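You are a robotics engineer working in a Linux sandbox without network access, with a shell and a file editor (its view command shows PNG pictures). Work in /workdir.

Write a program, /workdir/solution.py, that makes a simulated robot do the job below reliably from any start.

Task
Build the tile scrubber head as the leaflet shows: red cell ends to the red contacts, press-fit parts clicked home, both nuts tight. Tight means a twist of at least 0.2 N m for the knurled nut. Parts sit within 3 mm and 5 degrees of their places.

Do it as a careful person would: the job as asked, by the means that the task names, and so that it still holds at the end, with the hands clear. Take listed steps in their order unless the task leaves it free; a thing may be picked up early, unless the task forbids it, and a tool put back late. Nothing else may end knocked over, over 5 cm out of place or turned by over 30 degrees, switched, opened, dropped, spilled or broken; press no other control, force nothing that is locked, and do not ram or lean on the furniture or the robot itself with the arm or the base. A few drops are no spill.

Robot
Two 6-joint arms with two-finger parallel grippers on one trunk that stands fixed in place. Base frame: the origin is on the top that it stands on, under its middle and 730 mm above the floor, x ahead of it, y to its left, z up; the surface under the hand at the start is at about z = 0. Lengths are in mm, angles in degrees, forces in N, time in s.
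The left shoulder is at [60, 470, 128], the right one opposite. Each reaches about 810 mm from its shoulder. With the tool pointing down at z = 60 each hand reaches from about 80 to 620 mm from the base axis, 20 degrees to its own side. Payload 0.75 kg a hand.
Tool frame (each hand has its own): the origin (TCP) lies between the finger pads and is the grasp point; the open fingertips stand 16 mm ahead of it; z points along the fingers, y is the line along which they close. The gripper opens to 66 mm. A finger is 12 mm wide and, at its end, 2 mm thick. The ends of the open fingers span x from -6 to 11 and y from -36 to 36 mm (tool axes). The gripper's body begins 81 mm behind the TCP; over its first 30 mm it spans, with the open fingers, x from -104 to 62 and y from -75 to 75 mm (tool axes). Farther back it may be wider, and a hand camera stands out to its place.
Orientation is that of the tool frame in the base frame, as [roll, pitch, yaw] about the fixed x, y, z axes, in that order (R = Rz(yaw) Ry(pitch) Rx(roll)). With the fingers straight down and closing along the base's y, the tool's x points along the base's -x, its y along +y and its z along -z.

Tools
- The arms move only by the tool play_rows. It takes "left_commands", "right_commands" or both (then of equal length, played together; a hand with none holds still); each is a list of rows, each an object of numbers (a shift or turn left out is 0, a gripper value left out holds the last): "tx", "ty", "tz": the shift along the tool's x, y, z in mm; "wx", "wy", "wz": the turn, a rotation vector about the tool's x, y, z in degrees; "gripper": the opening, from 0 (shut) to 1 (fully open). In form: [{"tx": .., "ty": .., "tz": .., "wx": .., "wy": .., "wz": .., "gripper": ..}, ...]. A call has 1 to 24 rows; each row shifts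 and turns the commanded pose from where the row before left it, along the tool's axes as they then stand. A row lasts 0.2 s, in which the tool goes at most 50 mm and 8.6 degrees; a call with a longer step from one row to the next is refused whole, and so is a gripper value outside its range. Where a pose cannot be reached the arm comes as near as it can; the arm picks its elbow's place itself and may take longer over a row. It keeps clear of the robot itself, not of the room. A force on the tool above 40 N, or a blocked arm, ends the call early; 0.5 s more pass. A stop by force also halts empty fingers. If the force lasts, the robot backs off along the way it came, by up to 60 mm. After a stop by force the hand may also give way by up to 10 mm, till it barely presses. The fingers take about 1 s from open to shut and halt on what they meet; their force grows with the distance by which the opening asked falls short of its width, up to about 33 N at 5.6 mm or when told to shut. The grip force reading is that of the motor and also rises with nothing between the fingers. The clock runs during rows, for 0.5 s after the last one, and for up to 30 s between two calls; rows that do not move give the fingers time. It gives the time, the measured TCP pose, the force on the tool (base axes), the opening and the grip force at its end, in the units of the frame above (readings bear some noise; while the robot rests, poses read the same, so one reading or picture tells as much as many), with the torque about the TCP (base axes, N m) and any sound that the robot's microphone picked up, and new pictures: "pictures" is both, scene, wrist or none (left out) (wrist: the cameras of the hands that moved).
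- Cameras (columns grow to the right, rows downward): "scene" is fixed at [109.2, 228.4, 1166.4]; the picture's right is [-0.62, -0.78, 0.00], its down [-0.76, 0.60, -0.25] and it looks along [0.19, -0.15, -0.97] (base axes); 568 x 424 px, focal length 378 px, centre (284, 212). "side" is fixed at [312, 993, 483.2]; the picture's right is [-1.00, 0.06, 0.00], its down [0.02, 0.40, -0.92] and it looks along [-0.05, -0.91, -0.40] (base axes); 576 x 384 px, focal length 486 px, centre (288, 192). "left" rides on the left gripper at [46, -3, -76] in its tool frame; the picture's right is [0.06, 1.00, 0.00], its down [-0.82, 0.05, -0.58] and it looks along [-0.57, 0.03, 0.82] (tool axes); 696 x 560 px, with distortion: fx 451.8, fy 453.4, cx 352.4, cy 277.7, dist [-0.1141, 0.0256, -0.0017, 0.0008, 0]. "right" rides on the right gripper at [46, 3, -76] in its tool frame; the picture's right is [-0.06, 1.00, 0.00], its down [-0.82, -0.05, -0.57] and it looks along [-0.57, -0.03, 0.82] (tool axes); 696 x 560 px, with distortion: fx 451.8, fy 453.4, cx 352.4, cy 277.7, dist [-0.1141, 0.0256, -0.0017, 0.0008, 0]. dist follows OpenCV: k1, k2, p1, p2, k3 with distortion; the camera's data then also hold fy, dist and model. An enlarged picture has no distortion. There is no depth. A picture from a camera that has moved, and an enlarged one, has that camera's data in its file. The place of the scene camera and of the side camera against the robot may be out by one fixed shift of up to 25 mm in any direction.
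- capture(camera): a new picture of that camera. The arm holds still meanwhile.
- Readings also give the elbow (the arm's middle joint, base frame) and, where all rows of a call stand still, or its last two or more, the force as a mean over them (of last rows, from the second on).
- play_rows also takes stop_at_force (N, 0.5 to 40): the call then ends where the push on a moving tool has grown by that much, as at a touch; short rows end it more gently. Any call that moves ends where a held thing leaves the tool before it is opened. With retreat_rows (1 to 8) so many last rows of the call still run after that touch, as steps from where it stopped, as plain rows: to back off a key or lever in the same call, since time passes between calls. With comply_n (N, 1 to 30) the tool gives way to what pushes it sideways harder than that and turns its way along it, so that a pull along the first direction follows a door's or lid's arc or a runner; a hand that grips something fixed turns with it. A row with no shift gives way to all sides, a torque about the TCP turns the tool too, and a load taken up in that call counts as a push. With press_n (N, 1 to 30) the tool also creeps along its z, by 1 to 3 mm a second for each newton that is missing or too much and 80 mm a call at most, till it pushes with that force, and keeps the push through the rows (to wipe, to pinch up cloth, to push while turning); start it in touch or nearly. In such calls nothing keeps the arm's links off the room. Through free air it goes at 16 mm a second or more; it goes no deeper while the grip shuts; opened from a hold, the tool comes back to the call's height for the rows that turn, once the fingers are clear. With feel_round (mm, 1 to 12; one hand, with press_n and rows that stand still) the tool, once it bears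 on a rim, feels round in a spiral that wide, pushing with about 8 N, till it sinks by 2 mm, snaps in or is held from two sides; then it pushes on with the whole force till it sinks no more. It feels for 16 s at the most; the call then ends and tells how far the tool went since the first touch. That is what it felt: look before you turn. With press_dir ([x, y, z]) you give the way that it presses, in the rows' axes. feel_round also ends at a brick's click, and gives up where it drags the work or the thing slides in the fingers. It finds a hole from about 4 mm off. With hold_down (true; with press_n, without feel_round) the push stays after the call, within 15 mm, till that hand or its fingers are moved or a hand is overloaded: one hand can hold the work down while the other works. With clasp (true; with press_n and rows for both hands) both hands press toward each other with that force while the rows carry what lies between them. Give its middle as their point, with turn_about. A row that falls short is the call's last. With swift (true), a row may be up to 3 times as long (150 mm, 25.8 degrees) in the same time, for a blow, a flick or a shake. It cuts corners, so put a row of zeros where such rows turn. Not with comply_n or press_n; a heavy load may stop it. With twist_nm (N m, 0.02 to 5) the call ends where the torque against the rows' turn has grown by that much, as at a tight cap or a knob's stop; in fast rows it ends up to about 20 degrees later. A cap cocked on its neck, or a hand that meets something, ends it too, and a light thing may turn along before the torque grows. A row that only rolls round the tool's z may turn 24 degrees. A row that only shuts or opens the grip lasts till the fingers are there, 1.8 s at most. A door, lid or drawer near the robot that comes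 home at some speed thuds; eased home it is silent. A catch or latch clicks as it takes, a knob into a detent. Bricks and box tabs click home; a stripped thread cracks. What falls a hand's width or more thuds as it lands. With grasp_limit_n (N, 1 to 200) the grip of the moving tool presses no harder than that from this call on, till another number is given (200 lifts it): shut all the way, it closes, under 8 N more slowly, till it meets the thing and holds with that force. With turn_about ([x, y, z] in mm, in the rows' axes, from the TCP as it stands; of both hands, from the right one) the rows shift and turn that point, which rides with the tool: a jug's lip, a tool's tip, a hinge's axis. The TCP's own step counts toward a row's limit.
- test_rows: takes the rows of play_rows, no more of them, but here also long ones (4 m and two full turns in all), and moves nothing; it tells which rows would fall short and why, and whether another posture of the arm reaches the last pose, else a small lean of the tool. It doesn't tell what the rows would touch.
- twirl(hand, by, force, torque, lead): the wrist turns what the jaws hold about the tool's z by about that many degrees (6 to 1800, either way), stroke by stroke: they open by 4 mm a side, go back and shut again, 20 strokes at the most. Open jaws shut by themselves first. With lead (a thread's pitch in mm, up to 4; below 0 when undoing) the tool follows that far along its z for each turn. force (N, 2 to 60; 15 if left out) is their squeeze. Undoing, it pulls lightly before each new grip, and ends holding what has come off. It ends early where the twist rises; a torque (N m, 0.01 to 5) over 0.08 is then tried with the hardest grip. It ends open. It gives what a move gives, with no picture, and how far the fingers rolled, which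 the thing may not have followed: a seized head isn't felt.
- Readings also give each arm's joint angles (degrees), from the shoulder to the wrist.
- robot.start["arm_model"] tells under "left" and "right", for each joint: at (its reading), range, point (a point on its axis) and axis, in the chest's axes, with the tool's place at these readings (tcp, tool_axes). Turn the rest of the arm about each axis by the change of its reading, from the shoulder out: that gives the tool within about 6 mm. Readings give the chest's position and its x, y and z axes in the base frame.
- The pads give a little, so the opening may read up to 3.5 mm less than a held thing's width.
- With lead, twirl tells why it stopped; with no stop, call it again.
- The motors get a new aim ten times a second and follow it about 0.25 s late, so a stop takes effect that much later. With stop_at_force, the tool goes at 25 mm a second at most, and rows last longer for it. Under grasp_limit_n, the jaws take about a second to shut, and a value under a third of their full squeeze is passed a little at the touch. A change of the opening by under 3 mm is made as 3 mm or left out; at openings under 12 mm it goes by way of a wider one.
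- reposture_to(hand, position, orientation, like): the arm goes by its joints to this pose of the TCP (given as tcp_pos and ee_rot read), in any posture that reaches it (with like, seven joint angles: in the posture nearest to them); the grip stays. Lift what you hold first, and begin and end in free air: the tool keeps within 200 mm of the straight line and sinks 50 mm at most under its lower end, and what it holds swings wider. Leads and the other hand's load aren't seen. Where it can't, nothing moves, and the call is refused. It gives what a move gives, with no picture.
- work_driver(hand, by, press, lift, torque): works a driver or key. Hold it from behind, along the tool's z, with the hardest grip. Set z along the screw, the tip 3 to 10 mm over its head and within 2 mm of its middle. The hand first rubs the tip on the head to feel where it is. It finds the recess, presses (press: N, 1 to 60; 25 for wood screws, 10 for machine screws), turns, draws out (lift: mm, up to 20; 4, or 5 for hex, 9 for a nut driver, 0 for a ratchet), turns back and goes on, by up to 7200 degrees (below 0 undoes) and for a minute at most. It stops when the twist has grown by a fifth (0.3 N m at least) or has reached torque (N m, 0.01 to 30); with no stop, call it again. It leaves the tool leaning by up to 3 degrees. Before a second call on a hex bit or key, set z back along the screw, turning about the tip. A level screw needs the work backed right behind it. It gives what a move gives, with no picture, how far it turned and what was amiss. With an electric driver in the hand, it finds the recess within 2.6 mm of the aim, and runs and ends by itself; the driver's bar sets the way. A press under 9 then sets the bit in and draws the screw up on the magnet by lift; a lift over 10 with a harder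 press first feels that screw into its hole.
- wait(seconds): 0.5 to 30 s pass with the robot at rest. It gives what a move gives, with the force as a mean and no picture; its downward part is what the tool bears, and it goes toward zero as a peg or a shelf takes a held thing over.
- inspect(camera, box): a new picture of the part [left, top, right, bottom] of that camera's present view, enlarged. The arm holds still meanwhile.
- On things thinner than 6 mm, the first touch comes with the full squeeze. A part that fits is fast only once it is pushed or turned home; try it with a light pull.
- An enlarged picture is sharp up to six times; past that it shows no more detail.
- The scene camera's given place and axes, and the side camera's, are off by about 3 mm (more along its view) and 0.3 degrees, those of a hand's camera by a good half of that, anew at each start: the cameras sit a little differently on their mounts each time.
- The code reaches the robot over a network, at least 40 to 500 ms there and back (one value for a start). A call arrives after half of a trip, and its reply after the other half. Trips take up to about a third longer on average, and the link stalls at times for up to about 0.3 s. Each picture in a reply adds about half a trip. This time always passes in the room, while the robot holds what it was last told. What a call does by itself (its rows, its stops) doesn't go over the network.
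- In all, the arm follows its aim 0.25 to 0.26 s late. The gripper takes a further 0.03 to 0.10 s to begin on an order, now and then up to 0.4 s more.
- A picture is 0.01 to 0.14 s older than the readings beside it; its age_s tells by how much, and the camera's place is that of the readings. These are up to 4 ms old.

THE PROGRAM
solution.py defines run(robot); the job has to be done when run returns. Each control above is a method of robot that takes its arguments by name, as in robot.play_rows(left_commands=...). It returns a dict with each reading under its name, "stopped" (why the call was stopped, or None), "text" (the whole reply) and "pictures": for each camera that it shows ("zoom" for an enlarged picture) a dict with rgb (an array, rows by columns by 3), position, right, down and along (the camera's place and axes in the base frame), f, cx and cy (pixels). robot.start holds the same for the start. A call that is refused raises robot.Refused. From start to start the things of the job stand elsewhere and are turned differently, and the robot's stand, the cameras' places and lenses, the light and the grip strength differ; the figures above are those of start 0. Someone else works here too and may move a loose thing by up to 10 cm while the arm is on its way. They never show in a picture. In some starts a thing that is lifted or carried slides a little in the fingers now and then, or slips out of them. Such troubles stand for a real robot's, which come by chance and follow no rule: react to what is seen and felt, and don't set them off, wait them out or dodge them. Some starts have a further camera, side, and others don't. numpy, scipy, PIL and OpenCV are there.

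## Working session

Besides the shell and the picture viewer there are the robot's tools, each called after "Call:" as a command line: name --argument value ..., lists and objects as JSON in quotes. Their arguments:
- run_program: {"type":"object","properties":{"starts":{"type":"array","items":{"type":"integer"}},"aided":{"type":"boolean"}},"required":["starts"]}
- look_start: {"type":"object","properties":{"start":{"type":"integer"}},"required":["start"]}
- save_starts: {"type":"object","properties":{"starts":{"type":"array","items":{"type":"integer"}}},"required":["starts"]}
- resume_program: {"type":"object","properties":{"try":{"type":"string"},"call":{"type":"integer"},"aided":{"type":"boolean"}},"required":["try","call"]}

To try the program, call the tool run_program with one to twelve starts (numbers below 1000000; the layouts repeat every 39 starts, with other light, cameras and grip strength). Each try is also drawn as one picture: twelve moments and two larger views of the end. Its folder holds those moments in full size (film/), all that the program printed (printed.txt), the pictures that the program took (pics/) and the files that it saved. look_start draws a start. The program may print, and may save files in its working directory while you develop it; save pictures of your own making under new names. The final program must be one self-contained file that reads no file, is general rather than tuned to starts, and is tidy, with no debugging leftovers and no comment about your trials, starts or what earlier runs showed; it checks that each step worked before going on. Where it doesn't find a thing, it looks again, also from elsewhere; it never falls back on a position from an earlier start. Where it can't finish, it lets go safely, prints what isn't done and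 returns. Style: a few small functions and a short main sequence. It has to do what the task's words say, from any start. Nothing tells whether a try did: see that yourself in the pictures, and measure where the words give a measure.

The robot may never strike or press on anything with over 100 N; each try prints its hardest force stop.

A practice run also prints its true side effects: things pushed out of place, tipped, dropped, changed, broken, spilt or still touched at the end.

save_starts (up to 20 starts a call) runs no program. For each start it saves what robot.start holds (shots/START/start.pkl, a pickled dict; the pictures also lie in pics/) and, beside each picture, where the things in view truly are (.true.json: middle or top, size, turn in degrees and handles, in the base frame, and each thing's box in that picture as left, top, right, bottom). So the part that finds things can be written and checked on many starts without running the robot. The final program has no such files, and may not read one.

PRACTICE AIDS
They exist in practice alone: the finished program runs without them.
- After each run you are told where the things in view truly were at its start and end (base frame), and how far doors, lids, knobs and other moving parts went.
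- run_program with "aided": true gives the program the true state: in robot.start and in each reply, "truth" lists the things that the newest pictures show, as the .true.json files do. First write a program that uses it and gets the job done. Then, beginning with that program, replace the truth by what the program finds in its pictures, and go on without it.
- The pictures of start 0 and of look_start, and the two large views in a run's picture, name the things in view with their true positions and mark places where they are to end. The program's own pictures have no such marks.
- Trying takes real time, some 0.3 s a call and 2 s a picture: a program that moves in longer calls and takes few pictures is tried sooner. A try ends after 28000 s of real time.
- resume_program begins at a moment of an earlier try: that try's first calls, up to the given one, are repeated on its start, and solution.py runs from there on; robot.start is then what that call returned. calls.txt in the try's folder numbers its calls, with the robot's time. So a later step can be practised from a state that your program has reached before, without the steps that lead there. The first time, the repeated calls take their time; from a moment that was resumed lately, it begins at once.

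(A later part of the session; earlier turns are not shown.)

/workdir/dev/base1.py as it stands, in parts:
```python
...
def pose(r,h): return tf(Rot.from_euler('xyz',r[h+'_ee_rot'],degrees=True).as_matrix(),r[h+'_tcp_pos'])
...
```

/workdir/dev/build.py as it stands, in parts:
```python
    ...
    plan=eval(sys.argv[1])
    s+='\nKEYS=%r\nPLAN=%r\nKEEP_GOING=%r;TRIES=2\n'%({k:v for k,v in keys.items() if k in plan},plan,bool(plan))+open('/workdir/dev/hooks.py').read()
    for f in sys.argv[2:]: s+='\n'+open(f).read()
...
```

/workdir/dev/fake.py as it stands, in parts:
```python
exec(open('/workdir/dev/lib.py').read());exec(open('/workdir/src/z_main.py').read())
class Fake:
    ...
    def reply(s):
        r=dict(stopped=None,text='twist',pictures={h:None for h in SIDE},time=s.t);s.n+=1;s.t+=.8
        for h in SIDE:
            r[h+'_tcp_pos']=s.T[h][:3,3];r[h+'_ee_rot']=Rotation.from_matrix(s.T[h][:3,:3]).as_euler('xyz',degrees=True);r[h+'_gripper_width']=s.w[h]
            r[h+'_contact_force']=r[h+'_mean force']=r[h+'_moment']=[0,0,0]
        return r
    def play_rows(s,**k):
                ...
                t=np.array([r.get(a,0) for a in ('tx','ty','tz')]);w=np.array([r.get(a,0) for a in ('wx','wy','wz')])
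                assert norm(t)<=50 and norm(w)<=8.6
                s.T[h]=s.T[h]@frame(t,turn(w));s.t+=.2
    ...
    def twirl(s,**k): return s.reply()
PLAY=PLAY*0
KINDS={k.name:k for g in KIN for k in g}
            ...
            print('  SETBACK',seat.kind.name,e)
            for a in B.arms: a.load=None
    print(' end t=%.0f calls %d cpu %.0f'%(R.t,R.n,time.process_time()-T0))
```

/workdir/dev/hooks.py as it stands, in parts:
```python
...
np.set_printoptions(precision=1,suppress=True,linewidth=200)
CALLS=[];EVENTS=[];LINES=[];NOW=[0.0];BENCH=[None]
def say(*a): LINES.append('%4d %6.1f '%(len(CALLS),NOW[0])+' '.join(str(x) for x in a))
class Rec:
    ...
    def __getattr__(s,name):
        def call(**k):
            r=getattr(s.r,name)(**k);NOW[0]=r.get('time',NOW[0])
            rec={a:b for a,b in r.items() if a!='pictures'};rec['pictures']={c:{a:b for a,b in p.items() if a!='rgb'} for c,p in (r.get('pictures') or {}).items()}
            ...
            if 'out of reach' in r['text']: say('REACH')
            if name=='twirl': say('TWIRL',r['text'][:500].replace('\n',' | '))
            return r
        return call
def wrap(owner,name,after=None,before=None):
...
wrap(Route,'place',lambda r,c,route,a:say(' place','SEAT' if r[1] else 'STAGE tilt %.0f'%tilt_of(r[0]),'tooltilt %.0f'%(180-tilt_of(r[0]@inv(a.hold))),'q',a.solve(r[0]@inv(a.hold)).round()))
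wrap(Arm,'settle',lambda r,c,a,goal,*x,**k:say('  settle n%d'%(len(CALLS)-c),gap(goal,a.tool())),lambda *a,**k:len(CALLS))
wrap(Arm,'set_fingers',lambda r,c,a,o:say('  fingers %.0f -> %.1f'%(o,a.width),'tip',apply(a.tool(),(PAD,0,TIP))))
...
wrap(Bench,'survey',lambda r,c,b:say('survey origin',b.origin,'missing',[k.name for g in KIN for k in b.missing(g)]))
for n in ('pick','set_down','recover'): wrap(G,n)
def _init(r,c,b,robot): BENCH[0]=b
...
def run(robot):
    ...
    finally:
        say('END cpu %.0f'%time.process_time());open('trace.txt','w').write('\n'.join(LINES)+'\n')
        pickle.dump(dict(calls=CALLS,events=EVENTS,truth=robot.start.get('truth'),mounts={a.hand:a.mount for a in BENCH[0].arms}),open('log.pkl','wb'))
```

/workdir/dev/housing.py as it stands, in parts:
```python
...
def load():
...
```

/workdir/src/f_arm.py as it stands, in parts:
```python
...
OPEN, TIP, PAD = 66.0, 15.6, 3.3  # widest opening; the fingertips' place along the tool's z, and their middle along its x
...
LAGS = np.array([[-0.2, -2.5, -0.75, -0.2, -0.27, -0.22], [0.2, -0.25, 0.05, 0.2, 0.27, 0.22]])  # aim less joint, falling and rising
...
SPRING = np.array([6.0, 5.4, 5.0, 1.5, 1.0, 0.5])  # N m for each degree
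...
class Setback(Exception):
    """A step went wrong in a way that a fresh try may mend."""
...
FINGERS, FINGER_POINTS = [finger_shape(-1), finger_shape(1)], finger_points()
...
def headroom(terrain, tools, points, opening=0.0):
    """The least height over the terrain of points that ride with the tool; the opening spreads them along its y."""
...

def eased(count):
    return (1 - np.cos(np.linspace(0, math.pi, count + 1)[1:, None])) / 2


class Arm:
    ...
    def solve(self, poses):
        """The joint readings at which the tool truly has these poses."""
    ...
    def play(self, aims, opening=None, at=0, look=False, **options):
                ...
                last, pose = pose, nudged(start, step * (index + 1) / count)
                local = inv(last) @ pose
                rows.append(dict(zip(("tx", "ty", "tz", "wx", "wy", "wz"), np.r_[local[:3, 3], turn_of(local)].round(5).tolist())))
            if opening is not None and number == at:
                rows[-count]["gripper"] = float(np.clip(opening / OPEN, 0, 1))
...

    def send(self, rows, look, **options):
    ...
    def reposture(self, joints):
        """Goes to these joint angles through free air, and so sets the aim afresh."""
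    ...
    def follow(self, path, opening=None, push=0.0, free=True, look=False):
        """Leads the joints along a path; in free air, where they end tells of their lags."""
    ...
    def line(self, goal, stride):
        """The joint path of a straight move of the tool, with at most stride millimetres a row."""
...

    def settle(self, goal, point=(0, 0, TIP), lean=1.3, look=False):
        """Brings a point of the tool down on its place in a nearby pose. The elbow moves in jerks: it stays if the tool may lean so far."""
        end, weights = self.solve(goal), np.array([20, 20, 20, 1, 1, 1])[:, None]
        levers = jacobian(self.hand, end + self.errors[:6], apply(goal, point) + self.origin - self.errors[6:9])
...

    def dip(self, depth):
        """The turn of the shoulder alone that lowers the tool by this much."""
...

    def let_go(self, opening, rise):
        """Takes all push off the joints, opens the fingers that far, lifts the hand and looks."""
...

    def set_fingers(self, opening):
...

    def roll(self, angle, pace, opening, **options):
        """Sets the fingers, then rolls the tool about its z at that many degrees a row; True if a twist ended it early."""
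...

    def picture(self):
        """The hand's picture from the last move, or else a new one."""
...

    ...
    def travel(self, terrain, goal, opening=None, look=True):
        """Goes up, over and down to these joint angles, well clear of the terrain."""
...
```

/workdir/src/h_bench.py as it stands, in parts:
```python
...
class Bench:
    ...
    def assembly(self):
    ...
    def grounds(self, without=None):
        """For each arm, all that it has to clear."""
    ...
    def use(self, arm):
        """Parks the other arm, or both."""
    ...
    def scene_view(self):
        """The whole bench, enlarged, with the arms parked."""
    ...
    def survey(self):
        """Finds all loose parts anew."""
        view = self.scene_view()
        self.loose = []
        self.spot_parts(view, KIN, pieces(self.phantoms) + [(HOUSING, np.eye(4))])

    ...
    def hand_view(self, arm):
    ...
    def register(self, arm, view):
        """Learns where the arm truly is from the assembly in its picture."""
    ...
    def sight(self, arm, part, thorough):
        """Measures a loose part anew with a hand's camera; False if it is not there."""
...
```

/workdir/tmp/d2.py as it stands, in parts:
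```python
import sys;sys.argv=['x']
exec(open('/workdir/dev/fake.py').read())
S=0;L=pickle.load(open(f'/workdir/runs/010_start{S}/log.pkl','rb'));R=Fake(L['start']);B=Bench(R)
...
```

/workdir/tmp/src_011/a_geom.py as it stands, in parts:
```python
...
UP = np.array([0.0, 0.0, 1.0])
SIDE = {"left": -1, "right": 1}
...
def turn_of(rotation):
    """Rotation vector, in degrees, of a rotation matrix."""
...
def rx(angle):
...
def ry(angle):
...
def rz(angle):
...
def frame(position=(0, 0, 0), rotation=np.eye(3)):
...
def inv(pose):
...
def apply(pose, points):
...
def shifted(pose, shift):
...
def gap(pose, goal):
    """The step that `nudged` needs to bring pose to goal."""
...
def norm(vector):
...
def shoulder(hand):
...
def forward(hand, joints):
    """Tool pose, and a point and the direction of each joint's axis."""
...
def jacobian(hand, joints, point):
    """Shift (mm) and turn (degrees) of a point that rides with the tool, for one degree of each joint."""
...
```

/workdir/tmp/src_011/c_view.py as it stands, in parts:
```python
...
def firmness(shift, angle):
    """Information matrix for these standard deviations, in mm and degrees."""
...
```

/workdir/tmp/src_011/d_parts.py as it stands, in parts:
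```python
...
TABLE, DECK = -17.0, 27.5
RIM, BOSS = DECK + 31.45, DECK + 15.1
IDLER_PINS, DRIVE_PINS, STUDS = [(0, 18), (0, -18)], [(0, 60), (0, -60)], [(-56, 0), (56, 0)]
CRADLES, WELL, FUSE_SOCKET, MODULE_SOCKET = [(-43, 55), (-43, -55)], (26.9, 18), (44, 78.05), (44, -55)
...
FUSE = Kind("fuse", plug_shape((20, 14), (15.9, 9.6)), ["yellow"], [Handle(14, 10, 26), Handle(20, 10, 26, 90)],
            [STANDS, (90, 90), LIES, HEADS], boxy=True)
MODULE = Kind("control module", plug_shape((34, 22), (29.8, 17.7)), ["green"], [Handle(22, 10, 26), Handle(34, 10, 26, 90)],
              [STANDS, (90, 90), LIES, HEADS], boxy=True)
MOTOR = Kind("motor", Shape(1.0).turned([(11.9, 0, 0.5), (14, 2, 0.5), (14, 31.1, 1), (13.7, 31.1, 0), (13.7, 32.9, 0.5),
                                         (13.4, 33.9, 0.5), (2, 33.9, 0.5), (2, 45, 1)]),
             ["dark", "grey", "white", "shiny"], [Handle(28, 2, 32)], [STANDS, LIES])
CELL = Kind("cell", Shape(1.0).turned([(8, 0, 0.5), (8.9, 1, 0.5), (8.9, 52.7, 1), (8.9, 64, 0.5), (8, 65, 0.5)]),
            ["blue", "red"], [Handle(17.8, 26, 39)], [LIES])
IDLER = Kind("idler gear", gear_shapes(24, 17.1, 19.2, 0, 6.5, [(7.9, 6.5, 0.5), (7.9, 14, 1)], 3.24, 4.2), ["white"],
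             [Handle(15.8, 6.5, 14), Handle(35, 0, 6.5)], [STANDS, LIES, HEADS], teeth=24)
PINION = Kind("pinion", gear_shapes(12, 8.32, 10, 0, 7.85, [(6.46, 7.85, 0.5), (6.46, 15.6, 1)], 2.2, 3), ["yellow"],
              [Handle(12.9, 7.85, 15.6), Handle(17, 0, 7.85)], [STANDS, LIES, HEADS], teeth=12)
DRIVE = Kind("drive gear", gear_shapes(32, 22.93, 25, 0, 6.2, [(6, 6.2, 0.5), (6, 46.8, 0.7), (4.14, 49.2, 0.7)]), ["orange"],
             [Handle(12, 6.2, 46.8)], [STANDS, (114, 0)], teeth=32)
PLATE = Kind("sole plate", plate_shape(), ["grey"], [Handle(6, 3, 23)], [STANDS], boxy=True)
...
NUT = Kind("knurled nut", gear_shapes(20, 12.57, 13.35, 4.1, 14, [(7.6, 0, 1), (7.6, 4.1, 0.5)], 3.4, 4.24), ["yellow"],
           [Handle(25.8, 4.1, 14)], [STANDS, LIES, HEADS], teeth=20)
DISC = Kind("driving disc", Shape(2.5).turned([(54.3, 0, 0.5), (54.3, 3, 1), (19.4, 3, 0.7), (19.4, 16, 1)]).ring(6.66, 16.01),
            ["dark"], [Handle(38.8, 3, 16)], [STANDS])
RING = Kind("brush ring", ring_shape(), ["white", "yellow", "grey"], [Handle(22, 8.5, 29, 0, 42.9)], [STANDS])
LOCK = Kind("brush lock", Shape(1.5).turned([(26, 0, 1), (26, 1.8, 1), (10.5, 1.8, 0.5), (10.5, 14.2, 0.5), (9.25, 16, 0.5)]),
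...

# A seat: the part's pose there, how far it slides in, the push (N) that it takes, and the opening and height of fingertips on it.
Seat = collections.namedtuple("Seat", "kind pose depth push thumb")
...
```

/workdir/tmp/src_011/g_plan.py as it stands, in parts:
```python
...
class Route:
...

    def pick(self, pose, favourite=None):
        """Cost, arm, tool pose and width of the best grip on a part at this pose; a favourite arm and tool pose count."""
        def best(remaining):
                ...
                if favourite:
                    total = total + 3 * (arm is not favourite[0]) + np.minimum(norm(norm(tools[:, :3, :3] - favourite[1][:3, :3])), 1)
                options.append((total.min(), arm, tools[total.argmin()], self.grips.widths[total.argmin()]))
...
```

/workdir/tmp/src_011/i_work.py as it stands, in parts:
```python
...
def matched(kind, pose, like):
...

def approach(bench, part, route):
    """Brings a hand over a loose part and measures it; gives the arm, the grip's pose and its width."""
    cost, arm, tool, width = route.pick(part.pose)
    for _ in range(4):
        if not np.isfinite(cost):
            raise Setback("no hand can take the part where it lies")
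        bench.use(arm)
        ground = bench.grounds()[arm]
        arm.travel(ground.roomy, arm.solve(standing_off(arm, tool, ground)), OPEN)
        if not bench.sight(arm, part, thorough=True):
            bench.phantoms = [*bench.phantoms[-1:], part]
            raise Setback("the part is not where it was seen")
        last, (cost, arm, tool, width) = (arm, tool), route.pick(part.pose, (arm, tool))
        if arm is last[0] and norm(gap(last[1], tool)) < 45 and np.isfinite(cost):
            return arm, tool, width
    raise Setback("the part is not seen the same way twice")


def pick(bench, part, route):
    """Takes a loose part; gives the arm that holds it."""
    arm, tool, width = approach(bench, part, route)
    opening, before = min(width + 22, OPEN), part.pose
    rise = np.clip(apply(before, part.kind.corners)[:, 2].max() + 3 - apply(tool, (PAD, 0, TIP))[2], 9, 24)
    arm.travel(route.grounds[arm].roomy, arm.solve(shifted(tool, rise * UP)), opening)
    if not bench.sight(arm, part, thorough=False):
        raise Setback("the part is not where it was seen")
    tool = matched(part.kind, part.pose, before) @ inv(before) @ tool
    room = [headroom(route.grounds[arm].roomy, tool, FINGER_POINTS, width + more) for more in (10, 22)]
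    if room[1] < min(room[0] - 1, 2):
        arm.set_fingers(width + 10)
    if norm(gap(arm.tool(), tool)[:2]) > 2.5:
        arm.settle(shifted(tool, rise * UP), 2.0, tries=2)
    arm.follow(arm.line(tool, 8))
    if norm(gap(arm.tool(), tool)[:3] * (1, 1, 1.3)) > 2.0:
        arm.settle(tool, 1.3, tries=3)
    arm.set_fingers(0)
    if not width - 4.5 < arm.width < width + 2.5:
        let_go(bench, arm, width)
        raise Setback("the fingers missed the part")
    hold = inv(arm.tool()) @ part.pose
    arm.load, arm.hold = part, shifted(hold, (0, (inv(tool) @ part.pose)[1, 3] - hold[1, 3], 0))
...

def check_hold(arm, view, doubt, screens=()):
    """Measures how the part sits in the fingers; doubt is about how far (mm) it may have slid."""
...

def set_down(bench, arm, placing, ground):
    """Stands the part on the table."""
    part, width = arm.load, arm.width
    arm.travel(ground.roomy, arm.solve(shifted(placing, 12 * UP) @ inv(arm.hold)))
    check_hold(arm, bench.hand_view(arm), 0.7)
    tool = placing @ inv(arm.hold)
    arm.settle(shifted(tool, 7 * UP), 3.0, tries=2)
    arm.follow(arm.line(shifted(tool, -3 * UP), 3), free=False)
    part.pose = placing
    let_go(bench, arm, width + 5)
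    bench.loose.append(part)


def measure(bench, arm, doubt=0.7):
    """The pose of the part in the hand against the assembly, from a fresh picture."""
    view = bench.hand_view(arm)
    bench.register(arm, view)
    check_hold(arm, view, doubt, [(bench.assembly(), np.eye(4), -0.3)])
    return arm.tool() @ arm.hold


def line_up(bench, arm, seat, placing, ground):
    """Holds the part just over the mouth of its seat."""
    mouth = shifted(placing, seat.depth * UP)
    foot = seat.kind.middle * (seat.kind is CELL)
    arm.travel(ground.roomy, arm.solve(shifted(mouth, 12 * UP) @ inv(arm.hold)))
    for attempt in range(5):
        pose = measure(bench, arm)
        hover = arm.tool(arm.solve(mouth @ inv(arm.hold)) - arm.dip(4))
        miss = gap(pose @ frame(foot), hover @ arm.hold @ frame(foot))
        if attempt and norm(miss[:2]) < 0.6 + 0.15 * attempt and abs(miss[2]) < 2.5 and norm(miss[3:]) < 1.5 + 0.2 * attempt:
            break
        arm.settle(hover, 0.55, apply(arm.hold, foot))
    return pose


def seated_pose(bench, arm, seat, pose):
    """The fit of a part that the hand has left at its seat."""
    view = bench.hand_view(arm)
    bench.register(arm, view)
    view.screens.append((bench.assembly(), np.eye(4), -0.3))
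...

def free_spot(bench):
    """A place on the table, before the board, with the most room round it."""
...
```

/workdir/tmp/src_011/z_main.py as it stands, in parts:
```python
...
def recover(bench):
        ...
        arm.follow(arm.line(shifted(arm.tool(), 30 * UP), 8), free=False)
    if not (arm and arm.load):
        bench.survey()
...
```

```bash
cd /workdir && python3 - <<'E'
import re
p='src/f_arm.py';s=open(p).read()
s=s.replace('''def eased(count):''','''def row_between(start, end):
    local = inv(start) @ end
    return dict(zip(("tx", "ty", "tz", "wx", "wy", "wz"), np.r_[local[:3, 3], turn_of(local)].round(5).tolist()))


def eased(count):''')
s=s.replace('''                local = inv(last) @ pose
                rows.append(dict(zip(("tx", "ty", "tz", "wx", "wy", "wz"), np.r_[local[:3, 3], turn_of(local)].round(5).tolist())))
''','''                rows.append(row_between(last, pose))
''')
s=s.replace('''    def settle(self, goal, point=(0, 0, TIP), lean=1.3, look=False):
        """Brings a point of the tool down on its place in a nearby pose. The elbow moves in jerks: it stays if the tool may lean so far."""
''','''    def stroke(self, goal, point=(0, 0, TIP), lean=1.3, look=False):
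        """Brings a point of the tool down on its place in a nearby pose. The elbow moves in jerks: it stays if the tool may lean so far."""
''')
a=s.index('    def dip(self, depth):');b=s.index('    def let_go(')
s=s[:a]+'''    def settle(self, goal, within, look=False):
        """Makes up to three strokes, till the fingertips are that near (along x, y, z) to where a nearby pose has them."""
        for _ in range(3):
            if norm(apply(goal - self.tool(), (0, 0, TIP)) / within) > 1:
                self.stroke(goal, look=look)

    def raised(self, joints, height):
        """These joint angles, with the tool that much higher by a turn of the shoulder alone."""
        return joints + np.eye(6)[1] * height / jacobian(self.hand, joints, forward(self.hand, joints)[0][:3, 3])[2, 1]

    def dip(self, depth, push, look=True):
        """Lowers the tool by the shoulder alone, with a push (N) on top."""
        self.follow(np.linspace(self.joints, self.raised(self.joints, -depth), math.ceil(depth / 2) + 2)[1:], push=push, free=False, look=look)

'''+s[b:]
a=s.index('    def roll(');b=s.index('    def picture(')
s=s[:a]+'''    def roll(self, angle, pace, opening, sink=0.0, look=False, **options):
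        """Sets the fingers, lowers the aim by sink and rolls the tool about its z at that many degrees a row; True if it was stopped."""
        count, aim = min(22, math.ceil(abs(angle) / pace)), self.raised(self.aim, -sink)
        down = [row_between(forward(self.hand, self.aim)[0], forward(self.hand, aim)[0])] * bool(sink)
        self.send([{"gripper": opening / OPEN}, *down, *[{"wz": angle / count}] * count], look, **options)
        self.aim = np.r_[aim[:5], self.joints[5] if self.reply["stopped"] else aim[5] + self.side * angle]
        return bool(self.reply["stopped"])

'''+s[b:]
open(p,'w').write(s)

p='src/g_plan.py';s=open(p).read()
s=s.replace('''    def pick(self, pose, favourite=None):
        """Cost, arm, tool pose and width of the best grip on a part at this pose; a favourite arm and tool pose count."""''','''    def pick(self, pose, favourite=None, loyalty=1.0):
        """Cost, arm, tool pose and width of the best grip on a part at this pose; a favourite arm and tool pose count so much."""''')
s=s.replace('''total = total + 3 * (arm is not favourite[0]) + np.minimum(norm(norm(tools[:, :3, :3] - favourite[1][:3, :3])), 1)''','''total += loyalty * (3 * (arm is not favourite[0]) + np.minimum(norm(norm(tools[:, :3, :3] - favourite[1][:3, :3])), 1))''')
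open(p,'w').write(s)

p='src/d_parts.py';s=open(p).read()
a=s.index('# A seat:')
s=s[:a]+'''Seat = collections.namedtuple("Seat", "kind pose depth clicks")  # the part's pose there, how far it slides in, whether it is a press fit


def seats_of(kind, places, z, entry, clicks=False, rotation=np.eye(3)):
    return [Seat(kind, frame((*place, z), rotation), entry - z, clicks) for place in places]


def leaflet_steps(red_ends):
    """All seats in the leaflet's order; red_ends tells for each cell holder on which side (y) its red contact is."""
    cells = [Seat(CELL, frame((x, y - 32.5 * end, DECK + 11.3), rx(-90 * end)), 14.2, True) for (x, y), end in zip(CRADLES, red_ends)]
    return [*seats_of(FUSE, [FUSE_SOCKET], DECK, DECK + 9.25, True, rz(90)),
            *seats_of(MODULE, [MODULE_SOCKET], DECK, DECK + 9.25, True, rz(90)),
            *seats_of(MOTOR, [WELL], DECK - 20, DECK, True),
            *cells,
            *seats_of(IDLER, IDLER_PINS, BOSS, BOSS + 13),
            *seats_of(PINION, [WELL], BOSS, DECK + 25, True),
            *seats_of(DRIVE, DRIVE_PINS, BOSS, BOSS + 13),
            *seats_of(PLATE, [(0, 0)], RIM + 0.4, BOSS + 50),
            *seats_of(NUT, STUDS, RIM + 3.4, RIM + 17.3),
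            *seats_of(DISC, DRIVE_PINS, RIM + 5.4, BOSS + 50, True),
            *seats_of(RING, DRIVE_PINS, RIM + 8.4, RIM + 21.4, True),
            *seats_of(LOCK, DRIVE_PINS, RIM + 21.4, BOSS + 50, True)]
'''
open(p,'w').write(s)

p='src/i_work.py';s=open(p).read()
head=s[:s.index('def approach(')]
hold=s[s.index('def check_hold('):s.index('def set_down(')]
tail=s[s.index('def free_spot('):]
mid1='''def approach(bench, part, route):
    """Brings a hand over a loose part and measures it; gives the arm, the grip's pose and its width."""
    cost, arm, tool, width = route.pick(part.pose)
    for loyalty in (1, 2, 4, 8):
        if not np.isfinite(cost):
            raise Setback("no hand can take the part where it lies")
        bench.use(arm)
        ground = bench.grounds()[arm]
        arm.travel(ground.roomy, arm.solve(standing_off(arm, tool, ground)), OPEN)
        if not bench.sight(arm, part, thorough=True):
            bench.phantoms = [*bench.phantoms[-1:], part]
            bench.loose.remove(part)
            raise Setback("the part is not where it was seen")
        last, (cost, arm, tool, width) = (arm, tool), route.pick(part.pose, (arm, tool), loyalty)
        if arm is last[0] and norm(gap(last[1], tool)) < 45 and np.isfinite(cost):
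            return arm, tool, width
    raise Setback("the part is not seen the same way twice")


def pick(bench, part, route):
    """Takes a loose part; gives the arm that holds it."""
    arm, tool, width = approach(bench, part, route)
    terrain, before = route.grounds[arm].roomy, part.pose
    rise = np.clip(apply(before, part.kind.corners)[:, 2].max() + 3 - apply(tool, (PAD, 0, TIP))[2], 9, 24)
    arm.travel(terrain, arm.solve(shifted(tool, rise * UP)), min(width + 22, OPEN))
    if not bench.sight(arm, part, thorough=False):
        raise Setback("the part has moved")
    tool = matched(part.kind, part.pose, before) @ inv(before) @ tool
    room = [headroom(terrain, tool, FINGER_POINTS, width + more) for more in (10, 22)]
    if room[1] < min(room[0] - 1, 2):
        arm.set_fingers(width + 10)
    arm.settle(shifted(tool, rise * UP), (3.5, 3.5, 20))
    arm.follow(arm.line(tool, 8))
    arm.settle(tool, (2.2, 2.2, 1.7))
    arm.set_fingers(0)
    if not width - 4.5 < arm.width < width + 2.5:
        raise Setback("the fingers missed the part")
    hold = inv(arm.tool()) @ part.pose
    arm.load, arm.hold = part, shifted(hold, (0, (inv(tool) @ part.pose)[1, 3] - hold[1, 3], 0))
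    bench.loose.remove(part)
    arm.follow(arm.line(shifted(arm.tool(), 22 * UP), 8), free=False, look=True)
    check_hold(arm, bench.hand_view(arm), 1.5)
    return arm


'''
mid2='''def set_down(bench, arm, placing, ground):
    """Stands the part on the table."""
    part = arm.load
    arm.travel(ground.roomy, arm.solve(shifted(placing, 12 * UP) @ inv(arm.hold)))
    check_hold(arm, bench.hand_view(arm), 0.7)
    arm.follow(arm.line(shifted(placing, -2 * UP) @ inv(arm.hold), 3), push=3, free=False)
    part.pose = placing
    bench.loose.append(part)
    arm.let_go(arm.width + 14, 20)


def measure(bench, arm, placing):
    """How high the part in the hand is over its placing in the assembly, from a fresh picture."""
    view, middle = bench.hand_view(arm), arm.load.kind.middle
    bench.register(arm, view)
    check_hold(arm, view, 0.7, [(bench.assembly(), np.eye(4), -0.3)])
    return apply(arm.tool() @ arm.hold - placing, middle)[2]


def line_up(bench, arm, mouth, ground):
    """Holds the part so that a dip of the arm brings it into the mouth of its seat; gives its height over the mouth."""
    kind = arm.load.kind
    foot, within = frame(kind.middle * (kind is CELL)), 0.8 if kind is PINION else 1.2
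    arm.travel(ground.roomy, arm.raised(arm.solve(mouth @ inv(arm.hold)), 12))
    for attempt in range(8):
        height = measure(bench, arm, mouth)
        landing = arm.tool(arm.raised(arm.joints, -height)) @ arm.hold
        miss = gap(landing @ foot, matched(kind, mouth, landing) @ foot)
        if norm(miss[:2]) + 0.4 * kind.radius * math.radians(norm(miss[3:])) < within + 0.15 * attempt and -1.5 < height < 14:
            return height
        hover = arm.tool(arm.raised(arm.solve(mouth @ inv(arm.hold)), 5))
        arm.stroke(hover, (arm.hold @ foot)[:3, 3], min(1.3, 40 / kind.radius), look=True)
    raise Setback("the part does not come to rest over its seat")


def wiggle(arm, goal, push):
    """Leads the tool round a small circle about a nearby pose while it pushes down."""
    circuit = [shifted(goal, 1.2 * np.array([math.cos(angle), math.sin(angle), 0])) for angle in np.arange(9) * math.pi / 3]
    arm.follow(arm.solve(np.array([*circuit, goal])), push=push, free=False, look=True)


def enter(bench, arm, seat, placing, ground):
    """Brings the part in the hand into the mouth of its seat; gives its height over the seat."""
    mouth, way = shifted(placing, seat.depth * UP), min(seat.depth, 4 if seat.kind is NUT else 8)
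    for _ in range(3):
        arm.dip(line_up(bench, arm, mouth, ground) + way, 2)
        height = measure(bench, arm, mouth)
        if height > -3:
            wiggle(arm, shifted(mouth, -way * UP) @ inv(arm.hold), 2)
            height = measure(bench, arm, mouth)
        if height < -3:
            return height + seat.depth
        arm.let_go(None, 12)
    raise Setback("the part does not go into its seat")


def press_home(bench, arm, seat, placing, height):
    """Slides the part down its seat and, if it is a press fit, pushes till it clicks."""
    arm.sounds = ""
    if height > 3:
        arm.follow(arm.line(shifted(placing, -UP) @ inv(arm.hold), 4), push=4, free=False, look=True)
        height = measure(bench, arm, placing)
    if height > 2 + 2 * seat.clicks:
        wiggle(arm, placing @ inv(arm.hold), 8)
        height = measure(bench, arm, placing)
    for push in (9, 15, 21, 27) * seat.clicks:
        if "snap" not in arm.sounds:
            arm.dip(1, push)
            height = measure(bench, arm, placing)
    if height > 3:
        raise Setback("the part does not go home")


def seated_pose(bench, arm, seat, pose):
    """The fit of a part that the hand has left at its seat."""
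    view = bench.hand_view(arm)
    bench.register(arm, view)
    view.screens.append((bench.assembly(), np.eye(4), -0.3))
    return polish(view, seat.kind, pose, firmness((0.3, 0.3, 2), (2, 2, 5)))


def insert(bench, arm, seat, placing, ground):
    """Brings the part in the hand to its seat, lets go and checks that it stays there."""
    part = arm.load
    press_home(bench, arm, seat, placing, enter(bench, arm, seat, placing, ground))
    part.pose = arm.tool() @ arm.hold
    arm.let_go(arm.width + 7, 25)
    fit = seated_pose(bench, arm, seat, part.pose)
    miss = gap(matched(seat.kind, placing, fit.pose), fit.pose)
    if fit.score > 0.4 and (miss[2] > 3 or norm(miss[3:]) > 4.5):
        part.pose = fit.pose
        bench.loose.append(part)
        raise Setback("the part did not stay in its seat")
    part.pose = matched(seat.kind, placing, fit.pose)
    bench.fitted.append(part)


def over_stud(arm, seat):
    """The most upright joint angles, rolled all the way back, at which the tool's axis runs through the tightened nut."""
    middle = apply(seat.pose, (0, 0, 11))
    heading = math.degrees(math.atan2(*(middle + arm.origin - shoulder(arm.hand))[1::-1]))
    joints = arm.solve(np.array([frame(middle, rz(heading) @ ry(180 - tilt)) @ frame((5 - TIP) * UP) for tilt in range(20)]))
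    return np.r_[joints[np.argmax(joints[:, 2] > 35), :5], -150 * arm.side]


def run_down(bench, arm, seat, height):
    """Turns a nut that is this high over its seat, stroke by stroke, till the twist rises."""
    for _ in range(10):
        sink = min(height, 1.7)
        stopped, height = arm.roll(300, 24, 0, sink, grasp_limit_n=12, twist_nm=0.15), height - sink
        arm.roll(-150 - arm.side * arm.aim[5], 24, 36, look=True, grasp_limit_n=200)
        if seated_pose(bench, arm, seat, shifted(seat.pose, height * UP)).pose[2, 3] < seat.pose[2, 3] + 1.5 and stopped:
            return


def tighten(arm):
    return arm.roll(66, 3, 0, twist_nm=0.33)


def screw_down(bench, arm, seat, placing, ground):
    """Sets the nut in the hand on its stud, runs it down and tightens it."""
    part = arm.load
    enter(bench, arm, seat, placing, ground)
    arm.dip(2, 3)
    height = measure(bench, arm, placing)
    arm.let_go(36, 12)
    joints = over_stud(arm, seat)
    arm.travel(ground.roomy, arm.raised(joints, height + 14))
    bench.register(arm, bench.hand_view(arm))
    start = arm.tool(arm.raised(over_stud(arm, seat), height))
    arm.stroke(start)
    arm.settle(start, (1, 1, 2))
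    run_down(bench, arm, seat, height)
    tighten(arm)
    arm.let_go(36, 25)
    part.pose = seated_pose(bench, arm, seat, placing).pose
    arm.follow(arm.line(shifted(arm.tool(), 40 * UP), 20), free=False)
    arm.reposture(arm.joints)
    bench.fitted.append(part)


'''
open(p,'w').write(head+mid1+hold+mid2+tail)

p='src/z_main.py';s=open(p).read()
a=s.index('    if arm:\n');b=s.index('    if not (arm and arm.load)')
s=s[:a]+'''    if arm:
        arm.let_go(None if arm.load and arm.width > 2.5 else max(arm.width + 8, 30), 45)
        arm.reposture(arm.joints)
'''+s[b:]
open(p,'w').write(s)

p='src/h_bench.py';s=open(p).read()
s=s.replace('''        """Finds all loose parts anew."""
        view = self.scene_view()
        self.loose = []
''','''        """Finds anew all loose parts, but for those in the housing."""
        view = self.scene_view()
        self.loose = [part for part in self.loose if (np.abs(part.middle[:2]) < (70, 117)).all()]
''')
open(p,'w').write(s)
E
grep -n "TWIRL\|SEATED\|PART" runs/011_start*/trace.txt | grep -i -A6 "nut" | cut -c1-330 | head -30; python3 - <<'E'
import pickle
L=pickle.load(open('/workdir/runs/011_start0/log.pkl','rb'))
r=L['calls'][100][2];print({k:v for k,v in r.items() if k not in('truth','pictures')})
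E
```

```text
runs/011_start5/trace.txt:40:  61  121.8 PART knurled nut [-56.    0.   59.9] cpu 15
runs/011_start5/trace.txt:56:  82  193.2 TWIRL time: 193.2 | left_tcp_pos: [17.9, 211.0, 245.4] | left_ee_rot: [178.9, -0.2, -9.6] | left_contact_force: [-0.1, 0.0, -0.3] | left_mean force: [-0.11, -0.26, 0.16] | left_moment: [0.02, 0.01, 0.0] | left_gripper_width: 65.9 | left_finger_force: 0.0 | left_joint angles: [99.3, -19.0,
runs/011_start5/trace.txt:58:  84  196.4 TWIRL time: 196.4 | left_tcp_pos: [17.9, 211.0, 245.4] | left_ee_rot: [178.9, -0.2, -9.6] | left_contact_force: [-0.6, 0.5, 0.1] | left_mean force: [0.01, -0.24, -0.01] | left_moment: [0.03, 0.01, 0.01] | left_gripper_width: 65.9 | left_finger_force: 0.0 | left_joint angles: [99.3, -19.0,
runs/011_start5/trace.txt:60:  86  199.6 TWIRL time: 199.6 | left_tcp_pos: [17.9, 211.0, 245.4] | left_ee_rot: [178.9, -0.2, -9.6] | left_contact_force: [-0.3, -0.2, 0.4] | left_mean force: [0.03, -0.14, -0.17] | left_moment: [-0.01, 0.01, 0.03] | left_gripper_width: 65.9 | left_finger_force: 0.0 | left_joint angles: [99.3, -19.
runs/011_start5/trace.txt:62:  88  202.9 TWIRL time: 202.9 | left_tcp_pos: [17.9, 211.0, 245.4] | left_ee_rot: [178.9, -0.2, -9.6] | left_contact_force: [-0.6, -0.2, -0.5] | left_mean force: [0.0, -0.15, 0.11] | left_moment: [-0.02, -0.02, 0.04] | left_gripper_width: 65.9 | left_finger_force: 0.1 | left_joint angles: [99.3, -19.
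runs/011_start5/trace.txt:64:  90  206.1 TWIRL time: 206.1 | left_tcp_pos: [17.9, 211.0, 245.4] | left_ee_rot: [178.9, -0.2, -9.6] | left_contact_force: [-0.4, 0.4, -0.7] | left_mean force: [-0.07, -0.31, -0.05] | left_moment: [0.06, 0.0, 0.02] | left_gripper_width: 65.9 | left_finger_force: 0.1 | left_joint angles: [99.3, -19.0
runs/011_start5/trace.txt:66:  92  209.3 TWIRL time: 209.3 | left_tcp_pos: [17.9, 211.0, 245.4] | left_ee_rot: [178.9, -0.2, -9.6] | left_contact_force: [-0.1, 0.1, -0.2] | left_mean force: [-0.06, -0.02, -0.02] | left_moment: [-0.02, 0.01, -0.01] | left_gripper_width: 65.9 | left_finger_force: 0.0 | left_joint angles: [99.3, -1
{'stopped': None, 'text': "time: 214.1\nleft_tcp_pos: [438.6, 83.6, 68.7]\nleft_ee_rot: [-178.8, -0.9, -90.7]\nleft_contact_force: [0.4, 0.5, 15.4]\nleft_moment: [-0.28, -0.12, 0.07]\nleft_gripper_width: 12.7\nleft_finger_force: 33.0\nleft_joint angles: [45.7, 40.4, 0.0, 59.1, -0.2, 79.0, 135.0]\nleft_elbow: [228.0, 299.0, 317.9]\nright_tcp_pos: [18.8, -207.9, 248.5]\nright_ee_rot: [-178.7, 0.0, 9.1]\nright_contact_force: [-0.8, 0.6, -0.8]\nright_moment: [0.05, -0.02, -0.01]\nright_gripper_width: 30.9\nright_finger_force: 0.2\nright_joint angles: [99.0, -18.5, 0.0, 105.3, 0.0, 91.9, -90.2]\nright_elbow: [66.0, -508.0, 430.8]\nleft joints allow a turn about the tool's z of: [310.0, -40.0]\nchest position: [0.2, -0.1, 128.1]\nchest axes: [[1.0, 0.0, 0.0003], [0.0, 1.0, 0.0001], [-0.0003, -0.0001, 1.0]]\nheard: snap", 'time': 214.1, 'left_tcp_pos': [438.6, 83.6, 68.7], 'left_ee_rot': [-178.8, -0.9, -90.7], 'left_contact_force': [0.4, 0.5, 15.4], 'left_moment': [-0.28, -0.12, 0.07], 'left_gripper_width': 12.7, 'left_finger_force': 33.0, 'left_joint angles': [45.7, 40.4, 0.0, 59.1, -0.2, 79.0, 135.0], 'left_elbow': [228.0, 299.0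, 317.9], 'right_tcp_pos': [18.8, -207.9, 248.5], 'right_ee_rot': [-178.7, 0.0, 9.1], 'right_contact_force': [-0.8, 0.6, -0.8], 'right_moment': [0.05, -0.02, -0.01], 'right_gripper_width': 30.9, 'right_finger_force': 0.2, 'right_joint angles': [99.0, -18.5, 0.0, 105.3, 0.0, 91.9, -90.2], 'right_elbow': [66.0, -508.0, 430.8], "left joints allow a turn about the tool's z of": [310.0, -40.0], 'chest position': [0.2, -0.1, 128.1], 'chest axes': [[1.0, 0.0, 0.0003], [0.0, 1.0, 0.0001], [-0.0003, -0.0001, 1.0]], 'heard': 'snap'}
```

```bash
cd /workdir && python3 - <<'E'
import pickle,glob
for d in sorted(glob.glob('runs/011_start*')):
    L=pickle.load(open(d+'/log.pkl','rb'))
    for i,(n,k,r) in enumerate(L['calls']):
        if n=='twirl':
            h=k['hand'];print(d[-1],i+1,r['time'],r[h+'_tcp_pos'],r[h+'_joint angles'],r[h+'_gripper_width'],r.get('fingers rolled'),r.get('strokes'),str(r['stopped'])[:100],r.get('heard'))
E
sed -n 40,75p runs/011_start5/trace.txt | grep -v TWIRL | cut -c1-200
```

```text
5 82 193.2 [336.6, 10.8, 112.2] [61.1, 44.6, 0.0, 43.2, -2.9, 91.7, 129.0] 0.0 231.0 3 the grip shut on nothing None
5 84 196.4 [336.8, 10.9, 112.6] [61.1, 44.6, 0.0, 43.1, -2.9, 91.7, 129.0] 0.0 0.0 0 the jaws are shut, and hold nothing None
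5 86 199.6 [336.9, 11.0, 112.7] [61.1, 44.6, 0.0, 43.1, -2.9, 91.7, 129.0] 0.0 0.0 0 the jaws are shut, and hold nothing None
5 88 202.9 [336.9, 11.1, 112.8] [61.1, 44.6, 0.0, 43.0, -2.9, 91.7, 129.0] 0.0 0.0 0 the jaws are shut, and hold nothing None
5 90 206.1 [337.0, 11.1, 112.9] [61.1, 44.6, 0.0, 43.0, -2.9, 91.8, 129.0] 0.0 0.0 0 the jaws are shut, and hold nothing None
5 92 209.3 [337.0, 11.1, 112.9] [61.1, 44.6, 0.0, 43.0, -2.9, 91.8, 129.0] 0.0 0.0 0 the jaws are shut, and hold nothing None
5 94 212.5 [337.0, 11.1, 112.9] [61.1, 44.6, 0.0, 42.9, -2.9, 91.8, 129.0] 0.0 0.0 0 the jaws are shut, and hold nothing None
5 96 215.8 [337.0, 11.1, 112.8] [61.1, 44.6, 0.0, 42.9, -2.9, 91.8, 129.0] 0.0 0.0 0 the jaws are shut, and hold nothing None
  61  121.8 PART knurled nut [-56.    0.   59.9] cpu 15
  64  131.7   sight knurled nut True T m1.26 s0.68 tilt 0 [-142.  -124.5    7.1] moved [ 0.2 -2.6  0.1] arm [-0.3 -0.4 -1.4 -0.2  0.1 -0. ]
  64  131.7  grip right w26 tooltilt 0 q [ 63.  17. 105.  -3.  57.  80.]
  67  136.5   sight knurled nut True  m1.42 s0.69 tilt 0 [-141.6 -125.1    7. ] moved [ 0.4 -0.6 -0.1] arm [-0.3 -0.1 -0.3  0.1  0.1 -0. ]
  68  137.8   fingers 36 -> 35.7 tip [-142.6 -124.    17.1]
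  70  140.4   fingers 0 -> 24.3 tip [-140.6 -126.     4.5]
  72  143.4   hold s0.60 slid [-0.2 -0.  -0.4  0.1 -0.1 -0. ] at [-140.4 -126.3   24.5] ax [0.  0.2] F [-1.4  0.  -9.5] w24.3
  72  143.4  place SEAT tooltilt 0 q [ 62.  44.  47.  -3.  87. -74.]
  74  150.0   register True s0.61 [ 0.4 -0.2  0.4  0.1  0.   0.1]
  74  150.0   hold s0.65 slid [ 0.2  0.1 -0.5 -0.1  0.4  0. ] at [-58.   -1.4  85.5] ax [0.6 0.7] F [-4.  -5.6  1.6] w24.3
  78  158.8   settle n4 [-0.3 -0.  -0.9  0.   0.3  0.1]
  79  159.7   register True s0.58 [ 0.5 -0.2  0.3  0.1  0.  -0. ]
  79  159.7   hold s0.65 slid [ 0.2  0.  -0.1 -0.1  0.6  0. ] at [-55.8  -0.2  77.4] ax [-0.3  0. ] F [13.9 25.7  2.7] w24.1
  81  162.9   register True s0.58 [-0.1 -0.   0.2  0.1  0.1 -0.1]
  81  162.9   hold s0.67 slid [-0.1 -0.1  0.4 -0.   0.1  0. ] at [-54.9  -1.1  70.7] ax [-0.4  0.7] F [-1.3 -4.4  6.3] w24.1
  82  193.2 STOPPED the grip shut on nothing
  84  196.4 STOPPED the jaws are shut, and hold nothing
  86  199.6 STOPPED the jaws are shut, and hold nothing
  88  202.9 STOPPED the jaws are shut, and hold nothing
  90  206.1 STOPPED the jaws are shut, and hold nothing
  92  209.3 STOPPED the jaws are shut, and hold nothing
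  94  212.5 STOPPED the jaws are shut, and hold nothing
  96  215.8 STOPPED the jaws are shut, and hold nothing
  99  219.8   register True s0.61 [ 0.4 -0.1 -0.   0.   0.  -0.2]
  99  219.8   SEATED s0.27 [-0.  -0.   0.9  0.2 -0.1 -0. ]
 103  233.0 END cpu 17
```

```bash
cd /workdir && python3 - <<'E'
p='src/f_arm.py';s=open(p).read()
s=s.replace('''*[{"wz": angle / count}] * count], look, **options)''','''*[{"wz": angle / count}] * count, *[{"wz": 0.0}] * look], look, **options)''')
open(p,'w').write(s)
p='dev/hooks.py';s=open(p).read()
s=s.replace("r=getattr(s.r,name)(**k);NOW[0]=r.get('time',NOW[0])","r=getattr(s.r,name)(**k);NOW[0]=r.get('time',NOW[0]);WALL.append(time.time())")
s=s.replace("CALLS=[];","WALL=[];CALLS=[];")
s=s.replace("            if name=='twirl': say('TWIRL',r['text'][:500].replace('\\n',' | '))\n","            if r.get('heard'): say('HEARD',r['heard'])\n")
s=s.replace("wrap(Arm,'settle',lambda r,c,a,goal,*x,**k:say('  settle n%d'%(len(CALLS)-c),gap(goal,a.tool())),lambda *a,**k:len(CALLS))",
"""wrap(Arm,'stroke',lambda r,c,a,goal,point=(0,0,TIP),*x,**k:say('  stroke from',c,'to',apply(a.tool()-goal,point),gap(goal,a.tool())[3:]),lambda a,goal,point=(0,0,TIP),*x,**k:apply(a.tool()-goal,point))
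wrap(Arm,'dip',lambda r,c,a,depth,push,*x:say('  dip %.1f push %d'%(depth,push),'went',a.tool()[:3,3]-c),lambda a,*x:a.tool()[:3,3])
wrap(Arm,'let_go',lambda r,c,a,o,rise:say('  let go',o,'w%.1f'%a.width))
wrap(Arm,'roll',lambda r,c,a,angle,*x,**k:say('  roll %.0f'%angle,x,k,'J6 %.1f aim %.1f'%(a.joints[5],a.aim[5]),'tip',apply(a.tool(),(0,0,TIP)),'w%.1f'%a.width,'M',a.reply.get(a.hand+'_moment'),'F',a.reply.get(a.hand+'_contact_force'),a.reply.get(a.hand+'_finger_force')))
wrap(G,'wiggle',lambda r,c,*x:say('  wiggle'))
wrap(G,'line_up',lambda r,c,*x:say(' lined up h %.1f'%r))""")
s=s.replace("for n in ('pick','set_down','recover'): wrap(G,n)","for n in ('pick','set_down','recover','enter','press_home','insert','screw_down'): wrap(G,n)")
s=s.replace("dict(calls=CALLS,","dict(wall=WALL,calls=CALLS,")
s=s.replace("say('END cpu %.0f'%time.process_time())","say('END cpu %.0f wall %.0f'%(time.process_time(),WALL[-1]-WALL[0]),[a.lags.round(2).tolist() for a in BENCH[0].arms])")
open(p,'w').write(s)
p='dev/fake.py';s=open(p).read()
s=s.replace("PLAY=PLAY*0","LAGS=LAGS*0;SPRING=SPRING*1e3")
s=s.replace("assert norm(t)<=50 and norm(w)<=8.6","assert norm(t)<=50 and norm(w)<=(8.6 if norm(t) or norm(w[:2]) else 24)")
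s=s.replace("        for h in SIDE:\n            for r in k.get(h+'_commands',[]):","        for h in SIDE:\n            assert len(k.get(h+'_commands',[]))<=24\n            for r in k.get(h+'_commands',[]):")
s=s.replace("r=dict(stopped=None,text='twist',pictures={h:None for h in SIDE},time=s.t)","r=dict(stopped=None,text='twist',heard='snap',pictures={h:None for h in SIDE},time=s.t)")
s=s.replace("            for a in B.arms: a.load=None\n","            for a in B.arms: a.load=None\n")
open(p,'w').write(s)
E
export OMP_NUM_THREADS=1; (python3 dev/fake.py 0 > tmp/f0.txt 2>&1 & python3 dev/fake.py 3 > tmp/f3.txt 2>&1; wait); cut -c1-170 tmp/f0.txt | head -70; grep -c . tmp/f3.txt; grep "SETBACK\|RANGE\|Error\|end" tmp/f3.txt | head
```

```text
START 0
  pick fuse tilt 90 at [111. 172.   7.]: left w20 tooltilt 0 inhand 90 q [34. 41. 64.  0. 75. 61.] cost 27.1
     -> stage tilt 90 tooltilt 0 [ 77.  43.  63.  -0.  73. -13.] t=59 cpu 1
  pick fuse tilt 90 at [-212.  -60.  -10.]: right w20 tooltilt 37 inhand 52 q [ 78.  53.  55.  -8. 110. -13.] cost 18.3
     -> stage tilt 0 tooltilt 52 [ 94.  20. 125. -84.  46. 133.] t=84 cpu 2
  pick fuse tilt 0 at [-212.  -60.   -4.]: left w14 tooltilt 0 inhand 0 q [77. 44. 61. -0. 76. 17.] cost 0.0
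     -> seat tooltilt 0 [ 46.  42.  56.  -0.  83. -44.] t=116 cpu 2
  pick control module tilt 1 at [140.  -3.  13.]: left w22 tooltilt 30 inhand 30 q [ 38.  59.  33.  24.  69. 124.] cost 8.4
     -> seat tooltilt 30 [ 47.  47.  51.  23.  61. 130.] t=142 cpu 3
  pick motor tilt 90 at [135. 346.  14.]: left w28 tooltilt 0 inhand 90 q [ 13.  30.  82.   0.  67. 114.] cost 20.5
     -> stage tilt 90 tooltilt 0 [ 76.  43.  63.  -0.  74. 106.] t=163 cpu 4
  pick motor tilt 90 at [-212.  -60.   -3.]: right w28 tooltilt 60 inhand 30 q [ 97.  23. 127. -93.  53. 144.] cost 13.5
     -> seat tooltilt 30 [  61.   41.   65.  -26.   55. -122.] t=195 cpu 4
  pick cell tilt 90 at [-123.   60.   13.]: left w18 tooltilt 0 inhand 90 q [ 63.  27.  89.   0.  64. -27.] cost 1.5
     -> seat tooltilt 0 [ 55.  34.  72.   0.  75. -35.] t=227 cpu 5
  pick cell tilt 90 at [-123.  -60.   13.]: right w18 tooltilt 0 inhand 90 q [ 63.  28.  86.  -0.  66. -27.] cost 1.5
     -> seat tooltilt 0 [ 56.  35.  69.   0.  76. -34.] t=255 cpu 5
  pick idler gear tilt 0 at [137. 249.   7.]: left w16 tooltilt 0 inhand 0 q [  25.   37.   70.   -0.   73. -112.] cost 1.2
     -> seat tooltilt 0 [  54.   45.   47.   -0.   87. -126.] t=280 cpu 6
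  pick idler gear tilt 0 at [ 60. 335.   7.]: left w16 tooltilt 8 inhand 8 q [ 19.  15. 107.  -1.  50.   6.] cost 1.9
     -> seat tooltilt 8 [55. 48. 43.  1. 82. -5.] t=304 cpu 7
  pick pinion tilt 0 at [111. 430.   8.]: left w13 tooltilt 8 inhand 8 q [ 5. 20. 99. -1. 53.  7.] cost 1.5
     -> seat tooltilt 8 [53. 46. 45. -6. 84. 54.] t=326 cpu 7
  pick drive gear tilt 0 at [ 61. 175.  25.]: left w12 tooltilt 0 inhand 0 q [ 36.  32.  77.  -0.  72. -16.] cost 0.0
     -> seat tooltilt 0 [50. 37. 59.  0. 84. 35.] t=347 cpu 8
  pick drive gear tilt 0 at [ 61. 258.  25.]: left w12 tooltilt 15 inhand 15 q [ 28.  15. 106.  -2.  44.   6.] cost 1.7
     -> seat tooltilt 15 [57. 51. 35.  1. 79. -3.] t=368 cpu 9
  pick sole plate tilt 0 at [-129.  372.   12.]: left w6 tooltilt 8 inhand 8 q [ 22.  -6. 137.   2.  57.  14.] cost 0.4
     -> seat tooltilt 7 [  57.   45.   45.   -6.   86. -123.] t=392 cpu 9
  pick knurled nut tilt 0 at [-157. -173.    7.]: right w26 tooltilt 0 inhand 0 q [ 60.  10. 116.  -0.  54. -27.] cost 0.3
     -> seat tooltilt 0 [  60.   43.   48.   -0.   89. -120.] t=422 cpu 10
  pick knurled nut tilt 0 at [ -2. 433.   7.]: left w26 tooltilt 15 inhand 15 q [ 12.  12. 114. -13.  64. 136.] cost 2.6
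     -> seat tooltilt 15 [51. 45. 45. -1. 75.  6.] t=543 cpu 11
  pick driving disc tilt 0 at [ -70. -214.    8.]: right w39 tooltilt 22 inhand 22 q [39. 26. 94.  9. 81. 22.] cost 2.4
     -> seat tooltilt 23 [ 54.  47.  43.  14.  72. 141.] t=669 cpu 12
  pick driving disc tilt 17 at [-165. -378.    7.]: right w39 tooltilt 7 inhand 22 q [ 32. -12. 143.  -3.  56.  20.] cost 2.0
     -> seat tooltilt 22 [  57.   25.   82.  -18.   57. -130.] t=694 cpu 12
  pick brush ring tilt 0 at [  80. -215.   15.]: right w22 tooltilt 15 inhand 15 q [36. 45. 56.  2. 94.  6.] cost 1.5
     -> seat tooltilt 15 [  59.   47.   39.  -10.   83. -136.] t=724 cpu 13
  pick brush ring tilt 0 at [ 118. -371.   15.]: right w22 tooltilt 0 inhand 0 q [13. 35. 73. -0. 72. 88.] cost 0.0
     -> seat tooltilt 0 [ 52.  28.  71.  -0.  81. -83.] t=754 cpu 13
  pick brush lock tilt 0 at [-19. 188.   8.]: left w21 tooltilt 0 inhand 0 q [41. 21. 99. -0. 60. -4.] cost 0.0
     -> seat tooltilt 0 [ 51.  36.  58.  -0.  86. -84.] t=785 cpu 14
  pick brush lock tilt 0 at [-123.  140.    8.]: left w21 tooltilt 22 inhand 22 q [ 65.  26.  94. -15.  78. -35.] cost 2.1
     -> seat tooltilt 22 [ 53.  44.  45.  14.  72. 141.] t=807 cpu 15
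 end t=822 calls 291 cpu 15
45
  SETBACK fuse no hand can take the part where it lies
 end t=787 calls 278 cpu 15
```

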